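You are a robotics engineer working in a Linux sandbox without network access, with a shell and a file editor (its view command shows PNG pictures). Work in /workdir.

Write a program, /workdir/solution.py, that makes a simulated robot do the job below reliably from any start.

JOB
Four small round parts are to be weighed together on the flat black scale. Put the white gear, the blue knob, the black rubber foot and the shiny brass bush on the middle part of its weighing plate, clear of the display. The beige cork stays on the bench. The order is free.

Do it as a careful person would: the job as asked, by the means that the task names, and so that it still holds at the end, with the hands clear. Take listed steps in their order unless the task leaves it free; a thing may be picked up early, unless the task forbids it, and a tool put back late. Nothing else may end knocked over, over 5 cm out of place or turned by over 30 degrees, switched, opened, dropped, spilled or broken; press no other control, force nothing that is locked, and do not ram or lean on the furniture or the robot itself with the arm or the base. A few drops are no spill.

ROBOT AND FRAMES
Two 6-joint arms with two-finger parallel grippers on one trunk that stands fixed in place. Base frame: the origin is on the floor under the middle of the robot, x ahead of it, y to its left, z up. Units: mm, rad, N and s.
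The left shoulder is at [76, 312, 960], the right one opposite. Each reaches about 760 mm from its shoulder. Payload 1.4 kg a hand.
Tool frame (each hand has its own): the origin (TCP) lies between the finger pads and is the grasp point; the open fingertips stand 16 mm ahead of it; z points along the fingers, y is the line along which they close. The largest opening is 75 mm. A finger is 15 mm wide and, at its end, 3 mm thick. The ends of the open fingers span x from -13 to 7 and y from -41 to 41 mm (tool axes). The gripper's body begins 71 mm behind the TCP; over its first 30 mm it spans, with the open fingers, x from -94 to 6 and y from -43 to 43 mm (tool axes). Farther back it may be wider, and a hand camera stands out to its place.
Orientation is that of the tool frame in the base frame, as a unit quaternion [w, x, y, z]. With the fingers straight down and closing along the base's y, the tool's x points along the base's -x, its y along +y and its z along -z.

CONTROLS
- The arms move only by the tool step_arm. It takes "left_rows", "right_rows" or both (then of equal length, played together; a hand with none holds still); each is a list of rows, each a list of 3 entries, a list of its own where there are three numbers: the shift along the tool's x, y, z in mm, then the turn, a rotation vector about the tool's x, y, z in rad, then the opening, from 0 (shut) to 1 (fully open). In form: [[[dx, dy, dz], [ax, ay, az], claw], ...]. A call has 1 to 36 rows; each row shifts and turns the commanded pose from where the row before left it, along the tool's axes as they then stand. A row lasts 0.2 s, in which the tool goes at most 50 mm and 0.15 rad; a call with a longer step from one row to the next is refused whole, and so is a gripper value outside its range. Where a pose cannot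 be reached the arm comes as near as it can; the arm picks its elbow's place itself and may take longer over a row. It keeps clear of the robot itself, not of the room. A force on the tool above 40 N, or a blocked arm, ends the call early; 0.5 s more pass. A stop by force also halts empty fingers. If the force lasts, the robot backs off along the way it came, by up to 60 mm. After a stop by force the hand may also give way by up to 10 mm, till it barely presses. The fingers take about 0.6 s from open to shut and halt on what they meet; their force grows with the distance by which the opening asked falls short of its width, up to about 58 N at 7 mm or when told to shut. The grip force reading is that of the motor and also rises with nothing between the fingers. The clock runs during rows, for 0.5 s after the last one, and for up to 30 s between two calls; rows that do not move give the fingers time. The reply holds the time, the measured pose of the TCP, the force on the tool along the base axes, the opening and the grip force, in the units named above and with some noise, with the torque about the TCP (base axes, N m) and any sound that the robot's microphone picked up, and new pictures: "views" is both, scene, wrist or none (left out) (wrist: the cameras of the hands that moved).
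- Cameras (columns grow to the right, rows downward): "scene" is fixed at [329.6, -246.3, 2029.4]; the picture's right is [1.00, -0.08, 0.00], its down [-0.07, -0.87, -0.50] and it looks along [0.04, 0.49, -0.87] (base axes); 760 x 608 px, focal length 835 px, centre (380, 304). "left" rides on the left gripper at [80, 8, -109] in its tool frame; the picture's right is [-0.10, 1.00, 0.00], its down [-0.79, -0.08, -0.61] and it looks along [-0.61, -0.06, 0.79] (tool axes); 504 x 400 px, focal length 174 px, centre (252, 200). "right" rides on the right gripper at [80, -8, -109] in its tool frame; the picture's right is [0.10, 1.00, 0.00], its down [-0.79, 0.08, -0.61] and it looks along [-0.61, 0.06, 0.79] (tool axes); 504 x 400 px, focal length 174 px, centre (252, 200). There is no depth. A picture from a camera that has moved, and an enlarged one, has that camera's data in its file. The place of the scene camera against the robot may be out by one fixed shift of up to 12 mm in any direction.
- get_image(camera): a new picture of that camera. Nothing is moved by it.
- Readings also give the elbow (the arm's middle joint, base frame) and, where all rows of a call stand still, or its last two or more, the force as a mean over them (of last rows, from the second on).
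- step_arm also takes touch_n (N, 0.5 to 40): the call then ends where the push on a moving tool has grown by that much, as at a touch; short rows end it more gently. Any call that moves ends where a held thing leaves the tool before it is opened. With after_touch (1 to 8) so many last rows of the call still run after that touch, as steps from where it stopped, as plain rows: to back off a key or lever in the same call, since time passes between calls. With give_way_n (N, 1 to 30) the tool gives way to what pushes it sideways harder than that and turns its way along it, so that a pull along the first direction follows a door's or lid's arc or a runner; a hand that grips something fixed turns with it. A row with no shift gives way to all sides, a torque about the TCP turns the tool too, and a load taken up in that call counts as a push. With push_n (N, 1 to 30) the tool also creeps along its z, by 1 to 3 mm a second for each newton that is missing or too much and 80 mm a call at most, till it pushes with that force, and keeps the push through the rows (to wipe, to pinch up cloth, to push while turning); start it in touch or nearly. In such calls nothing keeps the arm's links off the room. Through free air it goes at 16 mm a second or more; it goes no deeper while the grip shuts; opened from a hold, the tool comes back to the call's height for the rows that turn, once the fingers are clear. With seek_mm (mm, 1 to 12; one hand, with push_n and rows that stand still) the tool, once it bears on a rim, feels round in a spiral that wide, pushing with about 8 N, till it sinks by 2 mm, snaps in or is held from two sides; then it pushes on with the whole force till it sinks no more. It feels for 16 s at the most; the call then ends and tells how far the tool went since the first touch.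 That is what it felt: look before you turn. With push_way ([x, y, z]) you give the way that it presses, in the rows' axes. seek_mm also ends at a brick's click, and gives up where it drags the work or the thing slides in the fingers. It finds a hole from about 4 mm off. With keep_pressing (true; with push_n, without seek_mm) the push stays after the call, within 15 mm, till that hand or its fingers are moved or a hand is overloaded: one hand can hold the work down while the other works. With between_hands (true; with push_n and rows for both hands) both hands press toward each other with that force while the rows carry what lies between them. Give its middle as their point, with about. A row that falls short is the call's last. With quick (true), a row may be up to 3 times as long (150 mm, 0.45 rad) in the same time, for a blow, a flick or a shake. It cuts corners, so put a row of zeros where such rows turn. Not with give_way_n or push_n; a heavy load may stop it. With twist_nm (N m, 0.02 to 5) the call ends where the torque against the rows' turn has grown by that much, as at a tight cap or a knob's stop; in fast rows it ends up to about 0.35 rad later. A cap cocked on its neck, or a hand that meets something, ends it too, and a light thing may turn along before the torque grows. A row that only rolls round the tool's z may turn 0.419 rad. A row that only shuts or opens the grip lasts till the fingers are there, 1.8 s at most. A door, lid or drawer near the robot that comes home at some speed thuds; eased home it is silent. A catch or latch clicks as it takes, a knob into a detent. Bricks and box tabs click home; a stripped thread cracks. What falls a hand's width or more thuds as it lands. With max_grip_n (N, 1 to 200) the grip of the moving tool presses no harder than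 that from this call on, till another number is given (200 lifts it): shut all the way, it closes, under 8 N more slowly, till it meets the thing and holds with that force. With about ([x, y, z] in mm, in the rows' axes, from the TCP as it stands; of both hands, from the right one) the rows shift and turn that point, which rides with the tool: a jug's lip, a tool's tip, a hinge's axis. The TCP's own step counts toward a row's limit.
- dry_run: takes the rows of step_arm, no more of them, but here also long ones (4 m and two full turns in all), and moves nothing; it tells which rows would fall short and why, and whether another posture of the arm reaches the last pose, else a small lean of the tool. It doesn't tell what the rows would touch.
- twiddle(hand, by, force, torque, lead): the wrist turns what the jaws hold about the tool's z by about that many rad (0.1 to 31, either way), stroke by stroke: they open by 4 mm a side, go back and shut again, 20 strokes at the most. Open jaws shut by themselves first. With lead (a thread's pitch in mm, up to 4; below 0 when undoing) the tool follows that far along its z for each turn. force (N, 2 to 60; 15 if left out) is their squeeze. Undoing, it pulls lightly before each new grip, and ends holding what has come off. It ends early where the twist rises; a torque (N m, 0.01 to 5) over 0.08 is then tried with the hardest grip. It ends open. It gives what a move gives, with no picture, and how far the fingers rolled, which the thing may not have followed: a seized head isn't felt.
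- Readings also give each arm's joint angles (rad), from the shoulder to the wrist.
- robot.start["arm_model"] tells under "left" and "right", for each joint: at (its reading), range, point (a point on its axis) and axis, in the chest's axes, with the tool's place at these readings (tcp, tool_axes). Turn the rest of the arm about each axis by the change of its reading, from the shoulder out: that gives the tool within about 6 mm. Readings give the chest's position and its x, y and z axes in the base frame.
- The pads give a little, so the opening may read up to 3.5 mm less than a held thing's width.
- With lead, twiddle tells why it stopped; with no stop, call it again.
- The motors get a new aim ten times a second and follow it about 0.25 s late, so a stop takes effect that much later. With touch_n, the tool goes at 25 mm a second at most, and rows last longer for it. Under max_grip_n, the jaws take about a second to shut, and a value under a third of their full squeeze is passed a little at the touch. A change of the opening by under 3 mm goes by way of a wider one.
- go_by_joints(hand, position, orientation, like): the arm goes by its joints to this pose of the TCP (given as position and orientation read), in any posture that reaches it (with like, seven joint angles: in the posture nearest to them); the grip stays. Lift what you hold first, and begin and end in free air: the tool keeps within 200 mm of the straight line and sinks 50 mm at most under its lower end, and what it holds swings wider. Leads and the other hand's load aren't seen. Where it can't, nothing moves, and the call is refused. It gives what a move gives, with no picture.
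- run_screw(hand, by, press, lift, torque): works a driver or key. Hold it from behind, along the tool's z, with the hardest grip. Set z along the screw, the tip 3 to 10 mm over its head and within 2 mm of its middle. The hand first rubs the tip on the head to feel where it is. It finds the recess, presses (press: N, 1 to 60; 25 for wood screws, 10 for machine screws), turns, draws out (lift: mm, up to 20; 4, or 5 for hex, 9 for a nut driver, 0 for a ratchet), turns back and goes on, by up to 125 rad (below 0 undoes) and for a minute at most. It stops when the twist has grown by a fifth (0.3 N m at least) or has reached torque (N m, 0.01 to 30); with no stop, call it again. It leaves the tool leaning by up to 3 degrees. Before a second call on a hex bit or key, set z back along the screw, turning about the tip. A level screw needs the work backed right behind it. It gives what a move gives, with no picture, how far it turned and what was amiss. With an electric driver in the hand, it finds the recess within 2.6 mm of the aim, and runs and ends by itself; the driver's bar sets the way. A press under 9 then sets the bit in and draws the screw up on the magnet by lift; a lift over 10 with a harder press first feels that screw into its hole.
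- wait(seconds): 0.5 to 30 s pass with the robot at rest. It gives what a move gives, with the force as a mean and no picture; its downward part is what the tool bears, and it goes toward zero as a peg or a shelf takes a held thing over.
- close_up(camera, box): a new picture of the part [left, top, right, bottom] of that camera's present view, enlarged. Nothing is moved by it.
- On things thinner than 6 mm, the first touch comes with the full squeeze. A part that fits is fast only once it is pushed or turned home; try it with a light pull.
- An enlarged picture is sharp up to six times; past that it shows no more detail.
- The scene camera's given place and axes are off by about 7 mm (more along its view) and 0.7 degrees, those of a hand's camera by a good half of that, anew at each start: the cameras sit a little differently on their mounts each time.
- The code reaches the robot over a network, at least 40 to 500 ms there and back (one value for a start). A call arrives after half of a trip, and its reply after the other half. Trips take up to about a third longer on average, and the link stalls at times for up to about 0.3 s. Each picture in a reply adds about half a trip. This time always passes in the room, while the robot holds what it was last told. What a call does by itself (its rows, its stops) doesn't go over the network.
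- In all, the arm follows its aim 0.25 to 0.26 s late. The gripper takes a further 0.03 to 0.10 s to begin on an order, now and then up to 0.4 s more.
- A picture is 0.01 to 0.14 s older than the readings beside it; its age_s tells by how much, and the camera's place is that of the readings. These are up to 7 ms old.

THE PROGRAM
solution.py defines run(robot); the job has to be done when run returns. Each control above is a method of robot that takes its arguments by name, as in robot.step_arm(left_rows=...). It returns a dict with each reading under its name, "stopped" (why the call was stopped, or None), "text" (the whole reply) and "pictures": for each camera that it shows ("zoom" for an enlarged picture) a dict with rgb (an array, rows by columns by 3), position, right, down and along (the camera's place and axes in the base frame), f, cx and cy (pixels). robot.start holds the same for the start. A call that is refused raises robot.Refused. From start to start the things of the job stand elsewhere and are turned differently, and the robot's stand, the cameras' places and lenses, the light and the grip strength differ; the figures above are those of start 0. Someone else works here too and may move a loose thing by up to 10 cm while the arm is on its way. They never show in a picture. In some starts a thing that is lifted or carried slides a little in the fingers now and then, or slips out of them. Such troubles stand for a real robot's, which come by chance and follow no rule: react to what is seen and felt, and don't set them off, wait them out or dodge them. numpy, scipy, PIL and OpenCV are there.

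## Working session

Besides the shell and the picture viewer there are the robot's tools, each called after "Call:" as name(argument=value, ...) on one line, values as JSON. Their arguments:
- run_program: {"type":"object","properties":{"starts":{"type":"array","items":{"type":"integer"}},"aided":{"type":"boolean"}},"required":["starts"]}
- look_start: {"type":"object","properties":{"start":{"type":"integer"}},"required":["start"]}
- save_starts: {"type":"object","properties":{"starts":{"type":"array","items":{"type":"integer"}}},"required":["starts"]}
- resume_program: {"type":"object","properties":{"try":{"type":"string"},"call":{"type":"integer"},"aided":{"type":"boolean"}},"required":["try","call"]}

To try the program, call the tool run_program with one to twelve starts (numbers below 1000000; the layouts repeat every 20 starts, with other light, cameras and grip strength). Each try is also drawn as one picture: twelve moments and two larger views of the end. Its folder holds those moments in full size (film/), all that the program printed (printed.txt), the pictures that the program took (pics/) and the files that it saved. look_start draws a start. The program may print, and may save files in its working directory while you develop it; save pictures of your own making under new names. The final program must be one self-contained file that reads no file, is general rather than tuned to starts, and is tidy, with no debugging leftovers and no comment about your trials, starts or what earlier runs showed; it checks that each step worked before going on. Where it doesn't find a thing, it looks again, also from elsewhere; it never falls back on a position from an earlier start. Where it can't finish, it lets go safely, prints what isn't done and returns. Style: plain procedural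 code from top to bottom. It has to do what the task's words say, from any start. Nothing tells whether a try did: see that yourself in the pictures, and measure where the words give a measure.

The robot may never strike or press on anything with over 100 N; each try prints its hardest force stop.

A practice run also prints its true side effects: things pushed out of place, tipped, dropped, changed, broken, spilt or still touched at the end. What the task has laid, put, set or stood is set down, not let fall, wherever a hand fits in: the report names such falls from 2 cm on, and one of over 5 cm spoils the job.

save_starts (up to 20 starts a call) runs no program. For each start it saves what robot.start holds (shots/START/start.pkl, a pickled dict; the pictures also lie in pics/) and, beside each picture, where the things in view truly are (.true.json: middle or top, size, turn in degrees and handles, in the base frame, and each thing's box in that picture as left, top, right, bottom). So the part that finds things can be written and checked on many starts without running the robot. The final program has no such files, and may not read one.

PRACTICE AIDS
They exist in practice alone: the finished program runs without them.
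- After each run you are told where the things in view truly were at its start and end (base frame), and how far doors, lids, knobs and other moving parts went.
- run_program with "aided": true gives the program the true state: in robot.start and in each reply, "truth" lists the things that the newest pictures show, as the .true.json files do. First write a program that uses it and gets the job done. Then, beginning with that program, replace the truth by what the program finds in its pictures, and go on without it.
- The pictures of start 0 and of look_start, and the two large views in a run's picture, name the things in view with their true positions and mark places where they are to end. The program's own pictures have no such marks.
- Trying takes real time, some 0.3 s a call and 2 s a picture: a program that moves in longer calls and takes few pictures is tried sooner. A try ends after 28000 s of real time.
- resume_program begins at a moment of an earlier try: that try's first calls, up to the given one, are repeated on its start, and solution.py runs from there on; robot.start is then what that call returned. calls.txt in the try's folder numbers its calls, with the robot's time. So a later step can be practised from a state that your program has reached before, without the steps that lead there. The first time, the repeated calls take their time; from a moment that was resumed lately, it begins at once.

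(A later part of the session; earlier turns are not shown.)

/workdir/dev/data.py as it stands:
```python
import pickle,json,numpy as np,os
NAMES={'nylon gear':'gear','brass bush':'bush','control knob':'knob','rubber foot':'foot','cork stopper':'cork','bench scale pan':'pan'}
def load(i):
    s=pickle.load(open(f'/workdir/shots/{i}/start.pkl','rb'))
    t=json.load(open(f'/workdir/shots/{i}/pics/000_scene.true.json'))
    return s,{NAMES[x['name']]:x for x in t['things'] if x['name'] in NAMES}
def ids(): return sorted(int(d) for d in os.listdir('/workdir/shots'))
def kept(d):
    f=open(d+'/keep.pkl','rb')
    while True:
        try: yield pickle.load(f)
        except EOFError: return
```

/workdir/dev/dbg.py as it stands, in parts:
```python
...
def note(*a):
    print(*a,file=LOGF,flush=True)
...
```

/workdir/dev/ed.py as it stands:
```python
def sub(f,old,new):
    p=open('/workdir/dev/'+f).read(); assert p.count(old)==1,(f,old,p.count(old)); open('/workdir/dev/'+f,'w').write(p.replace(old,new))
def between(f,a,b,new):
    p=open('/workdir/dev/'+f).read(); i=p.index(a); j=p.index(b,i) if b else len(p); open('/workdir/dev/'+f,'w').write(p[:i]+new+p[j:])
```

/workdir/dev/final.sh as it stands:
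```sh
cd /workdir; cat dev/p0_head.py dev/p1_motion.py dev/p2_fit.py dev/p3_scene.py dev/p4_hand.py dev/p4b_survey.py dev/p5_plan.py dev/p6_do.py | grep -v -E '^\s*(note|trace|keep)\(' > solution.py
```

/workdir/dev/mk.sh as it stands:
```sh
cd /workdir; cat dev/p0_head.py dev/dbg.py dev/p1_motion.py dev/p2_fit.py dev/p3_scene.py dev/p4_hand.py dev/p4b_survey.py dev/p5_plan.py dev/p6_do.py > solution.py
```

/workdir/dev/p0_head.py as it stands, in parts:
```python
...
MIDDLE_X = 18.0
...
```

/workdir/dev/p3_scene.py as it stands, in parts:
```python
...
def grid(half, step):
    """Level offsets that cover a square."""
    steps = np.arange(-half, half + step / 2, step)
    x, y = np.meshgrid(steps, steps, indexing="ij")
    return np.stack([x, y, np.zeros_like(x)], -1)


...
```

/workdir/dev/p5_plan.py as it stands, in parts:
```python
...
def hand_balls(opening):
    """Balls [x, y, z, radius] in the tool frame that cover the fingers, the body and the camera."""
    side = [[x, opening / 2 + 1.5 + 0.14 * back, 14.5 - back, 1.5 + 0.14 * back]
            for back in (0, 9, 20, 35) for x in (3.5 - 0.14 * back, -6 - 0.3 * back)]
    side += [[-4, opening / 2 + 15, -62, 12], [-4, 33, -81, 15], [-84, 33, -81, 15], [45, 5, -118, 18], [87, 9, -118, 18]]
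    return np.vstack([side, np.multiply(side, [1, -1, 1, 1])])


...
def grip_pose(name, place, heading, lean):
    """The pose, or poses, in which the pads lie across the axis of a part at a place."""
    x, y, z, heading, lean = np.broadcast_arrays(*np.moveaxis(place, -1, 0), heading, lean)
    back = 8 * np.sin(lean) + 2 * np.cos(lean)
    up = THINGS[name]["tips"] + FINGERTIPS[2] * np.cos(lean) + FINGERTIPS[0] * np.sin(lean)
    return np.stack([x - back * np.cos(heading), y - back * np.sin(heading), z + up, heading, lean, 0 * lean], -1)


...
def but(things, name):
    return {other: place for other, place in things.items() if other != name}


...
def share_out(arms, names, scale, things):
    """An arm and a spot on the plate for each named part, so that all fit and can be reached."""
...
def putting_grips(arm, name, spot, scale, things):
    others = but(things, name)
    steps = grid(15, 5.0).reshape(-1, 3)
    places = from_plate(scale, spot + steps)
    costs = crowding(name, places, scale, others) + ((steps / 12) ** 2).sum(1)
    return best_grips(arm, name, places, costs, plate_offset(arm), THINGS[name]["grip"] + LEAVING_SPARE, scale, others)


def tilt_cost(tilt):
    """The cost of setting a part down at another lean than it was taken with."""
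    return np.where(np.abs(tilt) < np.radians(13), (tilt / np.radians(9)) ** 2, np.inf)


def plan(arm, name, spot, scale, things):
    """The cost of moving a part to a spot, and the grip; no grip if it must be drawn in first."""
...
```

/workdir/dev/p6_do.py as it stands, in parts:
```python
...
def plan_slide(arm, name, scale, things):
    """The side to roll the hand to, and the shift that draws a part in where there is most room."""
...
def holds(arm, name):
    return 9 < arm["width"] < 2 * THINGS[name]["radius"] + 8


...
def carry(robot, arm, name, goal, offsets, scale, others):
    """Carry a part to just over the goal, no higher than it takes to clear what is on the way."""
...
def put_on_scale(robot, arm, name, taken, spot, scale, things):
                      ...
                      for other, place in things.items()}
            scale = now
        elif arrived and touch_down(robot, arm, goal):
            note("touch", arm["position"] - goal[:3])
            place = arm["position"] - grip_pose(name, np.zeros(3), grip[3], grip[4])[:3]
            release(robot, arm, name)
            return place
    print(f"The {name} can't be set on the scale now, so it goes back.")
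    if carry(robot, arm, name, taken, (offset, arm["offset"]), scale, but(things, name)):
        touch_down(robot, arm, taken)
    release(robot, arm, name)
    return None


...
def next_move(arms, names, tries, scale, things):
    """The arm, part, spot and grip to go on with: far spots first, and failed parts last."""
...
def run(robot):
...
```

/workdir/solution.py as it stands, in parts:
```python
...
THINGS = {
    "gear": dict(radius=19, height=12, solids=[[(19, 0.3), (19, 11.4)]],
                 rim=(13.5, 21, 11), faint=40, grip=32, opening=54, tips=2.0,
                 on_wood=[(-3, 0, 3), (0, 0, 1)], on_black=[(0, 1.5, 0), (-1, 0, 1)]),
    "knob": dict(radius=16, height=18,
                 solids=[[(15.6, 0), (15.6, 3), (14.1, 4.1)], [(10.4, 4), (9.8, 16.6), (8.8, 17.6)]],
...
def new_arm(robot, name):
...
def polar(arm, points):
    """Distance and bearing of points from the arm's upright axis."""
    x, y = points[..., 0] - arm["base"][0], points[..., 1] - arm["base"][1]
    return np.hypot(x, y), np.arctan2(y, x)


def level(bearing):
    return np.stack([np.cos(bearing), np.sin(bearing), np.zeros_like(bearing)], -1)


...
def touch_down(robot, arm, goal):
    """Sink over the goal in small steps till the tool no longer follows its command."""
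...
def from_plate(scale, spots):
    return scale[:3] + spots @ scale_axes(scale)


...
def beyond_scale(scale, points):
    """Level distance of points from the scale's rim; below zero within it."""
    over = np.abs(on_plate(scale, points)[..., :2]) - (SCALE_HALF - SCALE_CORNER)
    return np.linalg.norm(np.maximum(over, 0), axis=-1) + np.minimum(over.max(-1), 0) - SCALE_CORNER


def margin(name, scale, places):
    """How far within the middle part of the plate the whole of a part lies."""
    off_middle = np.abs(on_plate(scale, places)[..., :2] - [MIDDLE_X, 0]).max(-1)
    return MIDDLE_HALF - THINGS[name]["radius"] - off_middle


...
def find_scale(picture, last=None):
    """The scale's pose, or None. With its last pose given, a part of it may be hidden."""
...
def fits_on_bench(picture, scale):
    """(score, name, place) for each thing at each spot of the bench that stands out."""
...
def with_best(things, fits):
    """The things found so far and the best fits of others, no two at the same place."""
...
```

Call:
run_program(starts=[120,121,122,123,124,125,126,127,128,129])

```text
start 120: the program ran to its end; ended at 341 s after 179 calls; force stops 0; side effects: none; picture: runs/029_start120/film.png
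truly, at the start (base frame, mm): nylon gear middle [510.0, 442.0, 926.0], turned 119.0 degrees; bench scale pan top [578.0, 277.0, 938.0], turned -90.0 degrees; brass bush middle [343.0, 137.0, 929.0], turned 43.0 degrees; control knob middle [667.0, 499.0, 929.0], turned -158.0 degrees; rubber foot middle [372.0, 228.0, 927.0], turned 135.0 degrees; printer start button middle [310.0, 746.0, 967.0], slid to -0.0 (shut 0.0, open 3.0); printer door middle [186.0, 743.0, 1170.0], turned to 0.0 degrees (shut 0.0, open 115.0); bench scale tare button middle [474.0, 222.0, 939.0], slid to -0.0 (shut 0.0, open 2.0); bench scale middle [560.0, 277.0, 929.0], turned -90.0 degrees
truly, at the end (base frame, mm): nylon gear middle [555.0, 253.0, 944.0], turned 88.0 degrees; bench scale pan top [578.0, 277.0, 938.0], turned -90.0 degrees; brass bush middle [617.0, 248.0, 947.0], turned 83.0 degrees; control knob middle [549.0, 306.0, 947.0], turned -173.0 degrees; rubber foot middle [611.0, 299.0, 945.0], turned 149.0 degrees; bench scale tare button middle [474.0, 222.0, 939.0], slid to -0.0 (shut 0.0, open 2.0); bench scale middle [560.0, 277.0, 929.0], turned -90.0 degrees; cork stopper middle [600.0, 97.0, 931.0], turned -90.0 degrees
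truly, parts that move: printer start button slides from 0 (shut) to 3 (open) mm: -0 at the start, -0 to -0 on the way, -0 at the end; printer door turns from 0 (shut) to 115 (open) degrees: 0 at the start, 0 to 0 on the way, 0 at the end; bench scale tare button slides from 0 (shut) to 2 (open) mm: -0 at the start, -0 to -0 on the way, -0 at the end
The gear is 26 mm within the middle of the plate.
The knob is 23 mm within the middle of the plate.
The foot is 21 mm within the middle of the plate.
The bush is 23 mm within the middle of the plate.

start 121: the program ran to its end; ended at 335 s after 160 calls; force stops 0; side effects: none; picture: runs/029_start121/film.png
truly, at the start (base frame, mm): nylon gear middle [395.0, 205.0, 926.0], turned -90.0 degrees; bench scale pan top [578.0, -18.0, 938.0], turned -90.0 degrees; brass bush middle [429.0, -183.0, 929.0], turned 174.0 degrees; control knob middle [613.0, 119.0, 929.0], turned -153.0 degrees; rubber foot middle [492.0, 149.0, 927.0], turned 23.0 degrees; printer door middle [186.0, 643.0, 1170.0], turned to 0.0 degrees (shut 0.0, open 115.0); bench scale middle [560.0, -18.0, 929.0], turned -90.0 degrees; bench scale tare button middle [474.0, -73.0, 939.0], slid to -0.0 (shut 0.0, open 2.0); printer heater dial middle [50.0, 641.0, 956.0], turned to 0.0 degrees (shut 0.0, open 90.0)
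truly, at the end (base frame, mm): nylon gear middle [611.0, 12.0, 944.0], turned -103.0 degrees; bench scale pan top [578.0, -18.0, 938.0], turned -90.0 degrees; brass bush middle [607.0, -43.0, 947.0], turned -178.0 degrees; control knob middle [555.0, -53.0, 947.0], turned -155.0 degrees; rubber foot middle [547.0, 12.0, 945.0], turned 12.0 degrees; bench scale tare button middle [474.0, -73.0, 939.0], slid to -0.0 (shut 0.0, open 2.0); printer door middle [186.0, 643.0, 1170.0], turned to 0.0 degrees (shut 0.0, open 115.0); cork stopper middle [600.0, -198.0, 931.0], turned -90.0 degrees; printer heater dial middle [50.0, 641.0, 956.0], turned to 0.0 degrees (shut 0.0, open 90.0); bench scale middle [560.0, -18.0, 929.0], turned -90.0 degrees
truly, parts that move: printer door turns from 0 (shut) to 115 (open) degrees: 0 at the start, 0 to 0 on the way, 0 at the end; bench scale tare button slides from 0 (shut) to 2 (open) mm: -0 at the start, -0 to -0 on the way, -0 at the end; printer heater dial turns from 0 (shut) to 90 (open) degrees: 0 at the start, 0 to 0 on the way, 0 at the end
The gear is 18 mm within the middle of the plate.
The knob is 19 mm within the middle of the plate.
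The foot is 23 mm within the middle of the plate.
The bush is 33 mm within the middle of the plate.

start 122: the program ran to its end; ended at 355 s after 182 calls; force stops 0; side effects: none; picture: runs/029_start122/film.png
truly, at the start (base frame, mm): nylon gear middle [492.0, 127.0, 926.0], turned -8.0 degrees; bench scale pan top [578.0, -7.0, 938.0], turned -90.0 degrees; brass bush middle [343.0, -165.0, 929.0], turned 135.0 degrees; control knob middle [768.0, 194.0, 929.0], turned 73.0 degrees; rubber foot middle [384.0, 138.0, 927.0], turned 16.0 degrees; bench scale tare button middle [474.0, -62.0, 939.0], slid to -0.0 (shut 0.0, open 2.0); bench scale middle [560.0, -7.0, 929.0], turned -90.0 degrees
truly, at the end (base frame, mm): nylon gear middle [611.0, 20.0, 944.0], turned -29.0 degrees; bench scale pan top [578.0, -7.0, 938.0], turned -90.0 degrees; brass bush middle [605.0, -41.0, 947.0], turned 135.0 degrees; control knob middle [555.0, -39.0, 947.0], turned 48.0 degrees; rubber foot middle [549.0, 23.0, 945.0], turned 13.0 degrees; bench scale tare button middle [474.0, -62.0, 939.0], slid to -0.0 (shut 0.0, open 2.0); cork stopper middle [600.0, -187.0, 931.0], turned -90.0 degrees; bench scale middle [560.0, -7.0, 929.0], turned -90.0 degrees
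truly, parts that move: bench scale tare button slides from 0 (shut) to 2 (open) mm: -0 at the start, -0 to -0 on the way, -0 at the end
The gear is 19 mm within the middle of the plate.
The knob is 24 mm within the middle of the plate.
The foot is 24 mm within the middle of the plate.
The bush is 27 mm within the middle of the plate.

start 123: the program ran to its end; ended at 319 s after 150 calls; force stops 0; side effects: none; picture: runs/029_start123/film.png
truly, at the start (base frame, mm): nylon gear middle [577.0, 406.0, 926.0], turned 113.0 degrees; bench scale pan top [578.0, 175.0, 938.0], turned -90.0 degrees; brass bush middle [422.0, 175.0, 929.0], turned -39.0 degrees; control knob middle [660.0, 336.0, 929.0], turned -96.0 degrees; rubber foot middle [415.0, 282.0, 927.0], turned 98.0 degrees; bench scale tare button middle [474.0, 120.0, 939.0], slid to -0.0 (shut 0.0, open 2.0); bench scale middle [560.0, 175.0, 929.0], turned -90.0 degrees; cork stopper middle [600.0, -5.0, 931.0], turned -90.0 degrees
truly, at the end (base frame, mm): nylon gear middle [552.0, 203.0, 944.0], turned 74.0 degrees; bench scale pan top [578.0, 175.0, 938.0], turned -90.0 degrees; brass bush middle [618.0, 205.0, 947.0], turned -45.0 degrees; control knob middle [610.0, 150.0, 947.0], turned -115.0 degrees; rubber foot middle [548.0, 146.0, 945.0], turned 84.0 degrees; bench scale tare button middle [474.0, 120.0, 939.0], slid to -0.0 (shut 0.0, open 2.0); bench scale middle [560.0, 175.0, 929.0], turned -90.0 degrees
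truly, parts that move: bench scale tare button slides from 0 (shut) to 2 (open) mm: -0 at the start, -0 to -0 on the way, -0 at the end
The gear is 23 mm within the middle of the plate.
The knob is 23 mm within the middle of the plate.
The foot is 24 mm within the middle of the plate.
The bush is 23 mm within the middle of the plate.

start 124: the program ran to its end; ended at 305 s after 153 calls; force stops 0; side effects: none; picture: runs/029_start124/film.png
truly, at the start (base frame, mm): nylon gear middle [402.0, 457.0, 926.0], turned 1.0 degrees; bench scale pan top [609.0, 230.0, 938.0], turned -90.0 degrees; brass bush middle [375.0, 102.0, 929.0], turned 145.0 degrees; control knob middle [634.0, 387.0, 929.0], turned -78.0 degrees; rubber foot middle [568.0, 369.0, 927.0], turned -93.0 degrees; printer heater dial middle [50.0, 741.0, 956.0], turned to 0.0 degrees (shut 0.0, open 90.0); printer door middle [186.0, 743.0, 1170.0], turned to 0.0 degrees (shut 0.0, open 115.0); printer start button middle [310.0, 746.0, 967.0], slid to -0.0 (shut 0.0, open 3.0); build plate middle [180.0, 951.0, 1018.0], slid to -0.0 (shut 0.0, open 200.0); filament printer middle [219.0, 940.0, 1171.0], turned 0.0 degrees
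truly, at the end (base frame, mm): nylon gear middle [588.0, 256.0, 944.0], turned -56.0 degrees; bench scale pan top [609.0, 230.0, 938.0], turned -90.0 degrees; brass bush middle [647.0, 261.0, 947.0], turned 159.0 degrees; control knob middle [641.0, 208.0, 947.0], turned -96.0 degrees; rubber foot middle [576.0, 200.0, 945.0], turned -97.0 degrees; bench scale tare button middle [505.0, 175.0, 939.0], slid to -0.0 (shut 0.0, open 2.0); bench scale middle [591.0, 230.0, 929.0], turned -90.0 degrees
truly, parts that move: printer heater dial turns from 0 (shut) to 90 (open) degrees: 0 at the start, 0 to 0 on the way, 0 at the end; printer door turns from 0 (shut) to 115 (open) degrees: 0 at the start, 0 to 0 on the way, 0 at the end; printer start button slides from 0 (shut) to 3 (open) mm: -0 at the start, -0 to -0 on the way, -0 at the end; build plate slides from 0 (shut) to 200 (open) mm: -0 at the start, -0 to -0 on the way, -0 at the end; bench scale tare button slides from 0 (shut) to 2 (open) mm: -0 at the start, -0 to -0 on the way, -0 at the end
The gear is 26 mm within the middle of the plate.
The knob is 22 mm within the middle of the plate.
The foot is 21 mm within the middle of the plate.
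The bush is 24 mm within the middle of the plate.

start 125: the program ran to its end; ended at 325 s after 179 calls; force stops 0; side effects: none; picture: runs/029_start125/film.png
truly, at the start (base frame, mm): nylon gear middle [561.0, 431.0, 926.0], turned -30.0 degrees; bench scale pan top [578.0, 284.0, 938.0], turned -90.0 degrees; brass bush middle [366.0, 122.0, 929.0], turned 153.0 degrees; control knob middle [713.0, 432.0, 929.0], turned -63.0 degrees; rubber foot middle [511.0, 423.0, 927.0], turned 91.0 degrees; printer heater dial middle [50.0, 741.0, 956.0], turned to 0.0 degrees (shut 0.0, open 90.0); printer door middle [186.0, 743.0, 1170.0], turned to 0.0 degrees (shut 0.0, open 115.0); printer start button middle [310.0, 746.0, 967.0], slid to -0.0 (shut 0.0, open 3.0); build plate middle [180.0, 951.0, 1018.0], slid to -0.0 (shut 0.0, open 200.0); filament printer middle [219.0, 940.0, 1171.0], turned 0.0 degrees
truly, at the end (base frame, mm): nylon gear middle [554.0, 311.0, 944.0], turned -31.0 degrees; bench scale pan top [578.0, 284.0, 938.0], turned -90.0 degrees; brass bush middle [553.0, 252.0, 947.0], turned 176.0 degrees; control knob middle [610.0, 261.0, 947.0], turned -49.0 degrees; rubber foot middle [612.0, 319.0, 945.0], turned 92.0 degrees; bench scale tare button middle [474.0, 229.0, 939.0], slid to -0.0 (shut 0.0, open 2.0); bench scale middle [560.0, 284.0, 929.0], turned -90.0 degrees; cork stopper middle [600.0, 104.0, 931.0], turned -90.0 degrees
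truly, parts that move: printer heater dial turns from 0 (shut) to 90 (open) degrees: 0 at the start, 0 to 0 on the way, 0 at the end; printer door turns from 0 (shut) to 115 (open) degrees: 0 at the start, 0 to 0 on the way, 0 at the end; printer start button slides from 0 (shut) to 3 (open) mm: -0 at the start, -0 to -0 on the way, -0 at the end; build plate slides from 0 (shut) to 200 (open) mm: -0 at the start, -0 to -0 on the way, -0 at the end; bench scale tare button slides from 0 (shut) to 2 (open) mm: -0 at the start, -0 to -0 on the way, -0 at the end
The gear is 26 mm within the middle of the plate.
The knob is 23 mm within the middle of the plate.
The foot is 20 mm within the middle of the plate.
The bush is 26 mm within the middle of the plate.

start 126: the program ran to its end; ended at 289 s after 157 calls; force stops 0; side effects: none; picture: runs/029_start126/film.png
truly, at the start (base frame, mm): nylon gear middle [526.0, 377.0, 926.0], turned -169.0 degrees; bench scale pan top [530.0, 130.0, 938.0], turned -90.0 degrees; brass bush middle [348.0, 139.0, 929.0], turned -6.0 degrees; control knob middle [590.0, 333.0, 929.0], turned -129.0 degrees; rubber foot middle [396.0, 284.0, 927.0], turned 95.0 degrees; printer heater dial middle [50.0, 641.0, 956.0], turned to 0.0 degrees (shut 0.0, open 90.0); printer door middle [186.0, 643.0, 1170.0], turned to 0.0 degrees (shut 0.0, open 115.0); printer start button middle [310.0, 646.0, 967.0], slid to -0.0 (shut 0.0, open 3.0); build plate middle [180.0, 851.0, 1018.0], slid to -0.0 (shut 0.0, open 200.0); filament printer middle [219.0, 840.0, 1171.0], turned 0.0 degrees; filament spool middle [407.0, 870.0, 1184.0], turned 0.0 degrees
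truly, at the end (base frame, mm): nylon gear middle [503.0, 158.0, 944.0], turned 149.0 degrees; bench scale pan top [530.0, 130.0, 938.0], turned -90.0 degrees; brass bush middle [569.0, 159.0, 947.0], turned -7.0 degrees; control knob middle [558.0, 106.0, 947.0], turned -139.0 degrees; rubber foot middle [497.0, 101.0, 945.0], turned 72.0 degrees; bench scale tare button middle [426.0, 75.0, 939.0], slid to -0.0 (shut 0.0, open 2.0); bench scale middle [512.0, 130.0, 929.0], turned -90.0 degrees; printer start button middle [310.0, 646.0, 967.0], slid to -0.0 (shut 0.0, open 3.0); printer door middle [186.0, 643.0, 1170.0], turned to 0.0 degrees (shut 0.0, open 115.0); printer heater dial middle [50.0, 641.0, 956.0], turned to 0.0 degrees (shut 0.0, open 90.0); cork stopper middle [552.0, -50.0, 931.0], turned -90.0 degrees
truly, parts that move: printer heater dial turns from 0 (shut) to 90 (open) degrees: 0 at the start, 0 to 0 on the way, 0 at the end; printer door turns from 0 (shut) to 115 (open) degrees: 0 at the start, 0 to 0 on the way, 0 at the end; printer start button slides from 0 (shut) to 3 (open) mm: -0 at the start, -0 to -0 on the way, -0 at the end; build plate slides from 0 (shut) to 200 (open) mm: -0 at the start, -0 to -0 on the way, -0 at the end; bench scale tare button slides from 0 (shut) to 2 (open) mm: -0 at the start, -0 to -0 on the way, -0 at the end
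The gear is 23 mm within the middle of the plate.
The knob is 27 mm within the middle of the plate.
The foot is 22 mm within the middle of the plate.
The bush is 24 mm within the middle of the plate.

start 127: the program ran to its end; ended at 307 s after 159 calls; force stops 0; side effects: none; picture: runs/029_start127/film.png
truly, at the start (base frame, mm): nylon gear middle [410.0, 244.0, 926.0], turned -121.0 degrees; bench scale pan top [578.0, 8.0, 938.0], turned -90.0 degrees; brass bush middle [376.0, 110.0, 929.0], turned -72.0 degrees; control knob middle [650.0, 272.0, 929.0], turned -59.0 degrees; rubber foot middle [452.0, 139.0, 927.0], turned -1.0 degrees; printer start button middle [310.0, 646.0, 967.0], slid to -0.0 (shut 0.0, open 3.0); printer door middle [186.0, 643.0, 1170.0], turned to 0.0 degrees (shut 0.0, open 115.0); bench scale tare button middle [474.0, -47.0, 939.0], slid to -0.0 (shut 0.0, open 2.0); bench scale middle [560.0, 8.0, 929.0], turned -90.0 degrees; printer heater dial middle [50.0, 641.0, 956.0], turned to 0.0 degrees (shut 0.0, open 90.0)
truly, at the end (base frame, mm): nylon gear middle [605.0, 34.0, 944.0], turned -137.0 degrees; bench scale pan top [578.0, 8.0, 938.0], turned -90.0 degrees; brass bush middle [600.0, -13.0, 947.0], turned -84.0 degrees; control knob middle [551.0, -20.0, 947.0], turned -89.0 degrees; rubber foot middle [548.0, 39.0, 945.0], turned -6.0 degrees; bench scale tare button middle [474.0, -47.0, 939.0], slid to -0.0 (shut 0.0, open 2.0); printer start button middle [310.0, 646.0, 967.0], slid to -0.0 (shut 0.0, open 3.0); printer door middle [186.0, 643.0, 1170.0], turned to 0.0 degrees (shut 0.0, open 115.0); cork stopper middle [600.0, -172.0, 931.0], turned -90.0 degrees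; printer heater dial middle [50.0, 641.0, 956.0], turned to 0.0 degrees (shut 0.0, open 90.0); bench scale middle [560.0, 8.0, 929.0], turned -90.0 degrees
truly, parts that move: printer start button slides from 0 (shut) to 3 (open) mm: -0 at the start, -0 to -0 on the way, -0 at the end; printer door turns from 0 (shut) to 115 (open) degrees: 0 at the start, 0 to 0 on the way, 0 at the end; bench scale tare button slides from 0 (shut) to 2 (open) mm: -0 at the start, -0 to -0 on the way, -0 at the end; printer heater dial turns from 0 (shut) to 90 (open) degrees: 0 at the start, 0 to 0 on the way, 0 at the end
The gear is 26 mm within the middle of the plate.
The knob is 26 mm within the middle of the plate.
The foot is 24 mm within the middle of the plate.
The bush is 40 mm within the middle of the plate.

start 128: the program ran to its end; ended at 304 s after 159 calls; force stops 0; side effects: none; picture: runs/029_start128/film.png
truly, at the start (base frame, mm): nylon gear middle [526.0, 256.0, 926.0], turned -103.0 degrees; bench scale pan top [578.0, -50.0, 938.0], turned -90.0 degrees; brass bush middle [513.0, -162.0, 929.0], turned -81.0 degrees; control knob middle [636.0, 269.0, 929.0], turned 178.0 degrees; rubber foot middle [519.0, 126.0, 927.0], turned -26.0 degrees; bench scale tare button middle [474.0, -105.0, 939.0], slid to -0.0 (shut 0.0, open 2.0); cork stopper middle [600.0, -230.0, 931.0], turned -90.0 degrees; bench scale middle [560.0, -50.0, 929.0], turned -90.0 degrees
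truly, at the end (base frame, mm): nylon gear middle [553.0, -81.0, 944.0], turned -116.0 degrees; bench scale pan top [578.0, -50.0, 938.0], turned -90.0 degrees; brass bush middle [616.0, -82.0, 947.0], turned -120.0 degrees; control knob middle [602.0, -22.0, 947.0], turned 151.0 degrees; rubber foot middle [550.0, -17.0, 945.0], turned -37.0 degrees; bench scale tare button middle [474.0, -105.0, 939.0], slid to -0.0 (shut 0.0, open 2.0); cork stopper middle [600.0, -230.0, 931.0], turned -90.0 degrees; bench scale middle [560.0, -50.0, 929.0], turned -90.0 degrees
truly, parts that move: bench scale tare button slides from 0 (shut) to 2 (open) mm: -0 at the start, -0 to -0 on the way, -0 at the end; front case latch turns from 0 (shut) to 80 (open) degrees: 0 at the start, 0 to 0 on the way, 0 at the end
The gear is 17 mm within the middle of the plate.
The knob is 25 mm within the middle of the plate.
The foot is 22 mm within the middle of the plate.
The bush is 23 mm within the middle of the plate.

start 129: the program ran to its end; ended at 351 s after 182 calls; force stops 0; side effects: none; picture: runs/029_start129/film.png
truly, at the start (base frame, mm): nylon gear middle [513.0, 208.0, 926.0], turned -80.0 degrees; bench scale pan top [578.0, -15.0, 938.0], turned -90.0 degrees; brass bush middle [451.0, -156.0, 929.0], turned -7.0 degrees; control knob middle [725.0, 229.0, 929.0], turned 100.0 degrees; rubber foot middle [412.0, 24.0, 927.0], turned 109.0 degrees; bench scale tare button middle [474.0, -70.0, 939.0], slid to -0.0 (shut 0.0, open 2.0); bench scale middle [560.0, -15.0, 929.0], turned -90.0 degrees
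truly, at the end (base frame, mm): nylon gear middle [609.0, 8.0, 944.0], turned -112.0 degrees; bench scale pan top [578.0, -15.0, 938.0], turned -90.0 degrees; brass bush middle [613.0, -48.0, 947.0], turned -17.0 degrees; control knob middle [549.0, 16.0, 947.0], turned 75.0 degrees; rubber foot middle [551.0, -38.0, 945.0], turned 109.0 degrees; bench scale tare button middle [474.0, -70.0, 939.0], slid to -0.0 (shut 0.0, open 2.0); cork stopper middle [600.0, -195.0, 931.0], turned -90.0 degrees; bench scale middle [560.0, -15.0, 929.0], turned -90.0 degrees
truly, parts that move: bench scale tare button slides from 0 (shut) to 2 (open) mm: -0 at the start, -0 to -0 on the way, -0 at the end
The gear is 22 mm within the middle of the plate.
The knob is 23 mm within the middle of the plate.
The foot is 28 mm within the middle of the plate.
The bush is 26 mm within the middle of the plate.
```

```bash
cd /workdir && python3 - <<'E'
import sys; sys.path.insert(0,'dev')
from ed import *
sub('p6_do.py','return 9 < arm["width"]','return 5 < arm["width"]')
sub('p6_do.py','''    if carry(robot, arm, name, taken, (offset, arm["offset"]), scale, but(things, name)):
        touch_down(robot, arm, taken)
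''','''    carry(robot, arm, name, taken, (offset, arm["offset"]), scale, but(things, name))
    if holds(arm, name):
        touch_down(robot, arm, taken)
''')
sub('p5_plan.py','''    side += [[-4, opening / 2 + 15, -62, 12], [-4, 33, -81, 15], [-84, 33, -81, 15], [45, 5, -118, 18], [87, 9, -118, 18]]
''','''    side += [[-4, opening / 2 + 15, -62, 12], [-4, 33, -81, 15], [-84, 33, -81, 15],
             [45, 5, -118, 18], [87, 9, -118, 18]]
''')
E
sh dev/mk.sh; cat > dev/tplan2.py <<'E'
import sys,os,glob,time; sys.path.insert(0,'/workdir/dev'); sys.path.insert(0,'/workdir'); os.chdir('/tmp')
import solution as S, numpy as np, re
from data import kept,load
mode=sys.argv[1]; rng=np.random.default_rng(1)
class R: pass
bad=0;n=0
for lay in eval(sys.argv[2]):
    d=glob.glob(f'/workdir/runs/018_start{100+lay}')+glob.glob(f'/workdir/runs/023_start{100+lay}')
    pic=next(kept(d[0]))[0]; sc0=S.find_scale(pic); T0=S.with_best({},S.fits_on_bench(pic,sc0))
    r=R(); r.start=load(lay)[0]
    for rep in range(int(sys.argv[3])):
        arms=[S.new_arm(r,k) for k in('left','right')]; T=dict(T0); sc=sc0.copy(); nm=rng.choice(S.PARTS); info=''
        if mode=='drop':
            m=70-S.THINGS[nm]['radius']; sp=np.array([18+rng.uniform(-m,10),rng.uniform(-m,m),0]); T[nm]=S.from_plate(sc,sp); info=(str(nm),sp)
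        elif mode=='part':
            while True:
                p=T0[nm]+rng.uniform(40,100)*S.level(rng.uniform(0,6.3))
                if S.beyond_scale(sc,p)>24 and all(np.linalg.norm(p-q)>42 for k,q in T.items() if k!=nm) and 270<min(S.polar(a,p)[0] for a in arms)<760: break
            T[nm]=p; info=(str(nm),p)
        else:
            while True:
                sc=sc0+[*(rng.uniform(30,100)*S.level(rng.uniform(0,6.3))),0]
                if all(S.beyond_scale(sc,q)>24 for q in T.values()): break
            info=(sc,sc-sc0)
        steps=[];n+=1
        for _ in range(12):
            names=[k for k in S.PARTS if S.margin(k,sc,T[k])<0]
            if not names: break
            mv=S.next_move(arms,names,dict.fromkeys(S.PARTS,0),sc,T)
            if mv is None: break
            a,k,sp,g=mv
            if g is None: T[k]=T[k]+S.plan_slide(a,k,sc,T)[1]; steps.append('~'+k)
            else:
                G,c=S.putting_grips(a,k,sp,sc,T); gg=G[(c+S.tilt_cost(S.LEANS-g[4])).argmin()]
                T[k]=gg[:3]-S.grip_pose(k,np.zeros(3),gg[3],gg[4])[:3]; steps.append(k)
        if names: bad+=1; print(lay,info,steps,'dist %.0f'%min(S.polar(a,S.from_plate(sc,np.array([18,0,0])))[0] for a in arms),flush=True)
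print(mode,bad,'of',n)
E
(timeout 560 python3 dev/tplan2.py drop "[14,17,9,4]" 12 > /tmp/a.txt 2>&1; timeout 300 python3 dev/tplan2.py scale "range(20)" 2 >> /tmp/a.txt 2>&1) & timeout 560 python3 dev/tplan2.py part "range(20)" 4; wait; cat /tmp/a.txt | sed 's/array//g'
```

```text
part 0 of 80
14 ('gear', ([  0. , -22.8,   0. ])) ['foot', 'bush'] dist 696
14 ('foot', ([-26.1,  51.2,   0. ])) ['bush', '~knob', 'knob'] dist 696
drop 2 of 48
17 (([725.6, 142.5, 938. ,   0. ]), ([ 62.9, -34.5,   0. ,   0. ])) ['gear', 'foot', 'bush'] dist 702
scale 1 of 40
```

```bash
cd /workdir && python3 - <<'E'
import sys; sys.path.insert(0,'dev')
from ed import *
between('p6_do.py','def next_move(','def run(','''def next_move(arms, names, tries, scale, things):
    """The arm, part, spot and grip to go on with: far spots first, and failed parts last.

    Where no part can go to the spot allotted to it, any arm and spot will do. None if there is no way.
    """
    def rank(choice):
        arm, name, spot, cost, _ = choice
        return 0.2 * cost + 2 * tries[name] - polar(arm, from_plate(scale, spot))[0] / 50

    any_spot = grid(45, 30.0).reshape(-1, 3) + [MIDDLE_X, 0, 0]
    for allotted in (share_out(arms, names, scale, things), itertools.product(arms, names, any_spot)):
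        choices = [(arm, name, spot, *plan(arm, name, spot, scale, things)) for arm, name, spot in allotted]
        note([(m[1], m[0]["name"], round(float(m[3]), 2), m[2]) for m in choices])
        arm, name, spot, cost, grip = min(choices, key=rank)
        if cost < np.inf:
            return arm, name, spot, grip
    return None


''')
E
sh dev/mk.sh; (timeout 500 python3 dev/tplan2.py scale "range(20)" 2 > /tmp/a.txt 2>&1) & timeout 560 python3 dev/tplan2.py drop "[14,17]" 24 | sed 's/array//g'; wait; cat /tmp/a.txt | sed 's/array//g'
```

```text
14 ('knob', ([-28.6,  13.3,   0. ])) ['foot', 'bush'] dist 696
drop 1 of 48
17 (([725.6, 142.5, 938. ,   0. ]), ([ 62.9, -34.5,   0. ,   0. ])) ['gear', 'foot', 'bush'] dist 702
scale 1 of 40
```

```bash
cd /workdir && sh dev/final.sh && wc -l solution.py && grep -n -i -E "note\(|trace|keep\(|pickle|open\(|truth|start [0-9]|trial" solution.py; awk 'length>119{print FNR": "length}' solution.py; sed -n '/^def survey/,/^# -.*choosing/p' solution.py; sed -n '/^def put_on_scale/,$p' solution.py
```

```text
1135 solution.py
def survey(robot, arms, first):
    """Find the scale and the things, taking further views for as long as something is missing."""
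    scale, things = None, {}
    for camera, picture in views(robot, arms):
        if scale is None:
            scale = find_scale(picture)
        fits = fits_on_bench(picture, scale)
        if camera != "scene":
            fits = [fit for fit in fits if np.linalg.norm(fit[2] - picture["position"]) < 380]
        elif scale is not None:
            plate = close_up(robot, camera, picture, scale[:3], 260)
            things = with_best(things, fits + fits_on_plate(plate, scale))
            fits = [] if set(PARTS) <= set(things) else stray_fits(picture, first, scale, things)
        things = with_best(things, fits)
        if scale is not None and set(PARTS) <= set(things):
            break
    for arm in arms:
        park(robot, arm)
    return scale, things

# ---------------------------------------------------------------- choosing grips and spots
def put_on_scale(robot, arm, name, taken, spot, scale, things):
    """Set the held part on the plate, or else back.

    Gives its place on the plate by the arm's readings, or None.
    """
    offset = arm["offset"]
    for _ in range(4):
        grips, costs = putting_grips(arm, name, spot, scale, things)
        costs = costs + tilt_cost(LEANS - taken[4])
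        if costs.min() == np.inf:
            break
        grip = grips[costs.argmin()]
        goal = shifted(grip, plate_offset(arm))
        arrived = carry(robot, arm, name, goal, (offset, plate_offset(arm)), scale, but(things, name))
        if not holds(arm, name):
            print(f"The {name} slipped out of the fingers.")
            return None
        offset = plate_offset(arm)
        now = find_scale(robot.get_image(camera="scene")["pictures"]["scene"], scale)
        if now is not None and np.linalg.norm((now - scale) * [1, 1, 0, 60]) > 12:
            print("The scale has been moved.")
            things = {other: from_plate(now, on_plate(scale, place)) if stands_on_plate(place) else place
                      for other, place in things.items()}
            scale = now
        elif arrived and touch_down(robot, arm, goal):
            place = arm["position"] - grip_pose(name, np.zeros(3), grip[3], grip[4])[:3]
            release(robot, arm, name)
            return place
    print(f"The {name} can't be set on the scale now, so it goes back.")
    carry(robot, arm, name, taken, (offset, arm["offset"]), scale, but(things, name))
    if holds(arm, name):
        touch_down(robot, arm, taken)
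    release(robot, arm, name)
    return None


# ---------------------------------------------------------------- the job

def next_move(arms, names, tries, scale, things):
    """The arm, part, spot and grip to go on with: far spots first, and failed parts last.

    Where no part can go to the spot allotted to it, any arm and spot will do. None if there is no way.
    """
    def rank(choice):
        arm, name, spot, cost, _ = choice
        return 0.2 * cost + 2 * tries[name] - polar(arm, from_plate(scale, spot))[0] / 50

    any_spot = grid(45, 30.0).reshape(-1, 3) + [MIDDLE_X, 0, 0]
    for allotted in (share_out(arms, names, scale, things), itertools.product(arms, names, any_spot)):
        choices = [(arm, name, spot, *plan(arm, name, spot, scale, things)) for arm, name, spot in allotted]
        arm, name, spot, cost, grip = min(choices, key=rank)
        if cost < np.inf:
            return arm, name, spot, grip
    return None


def run(robot):
    arms = [new_arm(robot, name) for name in ("left", "right")]
    tries = dict.fromkeys(PARTS, 0)
    _, first_picture = next(views(robot, arms))

    def look_around():
        return survey(robot, arms, first_picture)

    scale, things = look_around()
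    while scale is not None:
        names = [name for name in PARTS
                 if name in things and margin(name, scale, things[name]) < 0 and tries[name] < MOST_TRIES]
        chosen = next_move(arms, names, tries, scale, things) if names else None
        if chosen is None:
            break
        arm, name, spot, grip = chosen
        tries[name] += 1
        place = None
        if not calibrate(robot, arm):
            print(f"The {arm['name']} camera doesn't show the fingertips plainly.")
        elif grip is None:
            draw_in(robot, arm, name, look_around, scale, things)
        else:
            taken = take(robot, arm, name, grip, spot, look_around, scale, things)
            if taken is not None:
                place = put_on_scale(robot, arm, name, taken, spot, scale, things)
        scale, things = look_around()
        if place is not None and name in things and np.linalg.norm(place - things[name] - plate_offset(arm)) < 30:
            arm["plate_offset"] = place - things[name]

    if scale is None:
        print("Not done: the scale wasn't found.")
        return
    for name in PARTS:
        if name not in things:
            print(f"Not done: the {name} wasn't found.")
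        elif margin(name, scale, things[name]) < 0:
            print(f"Not done: the {name} isn't on the middle of the plate.")
        else:
            print(f"The {name} is {margin(name, scale, things[name]):.0f} mm within the middle of the plate.")
```

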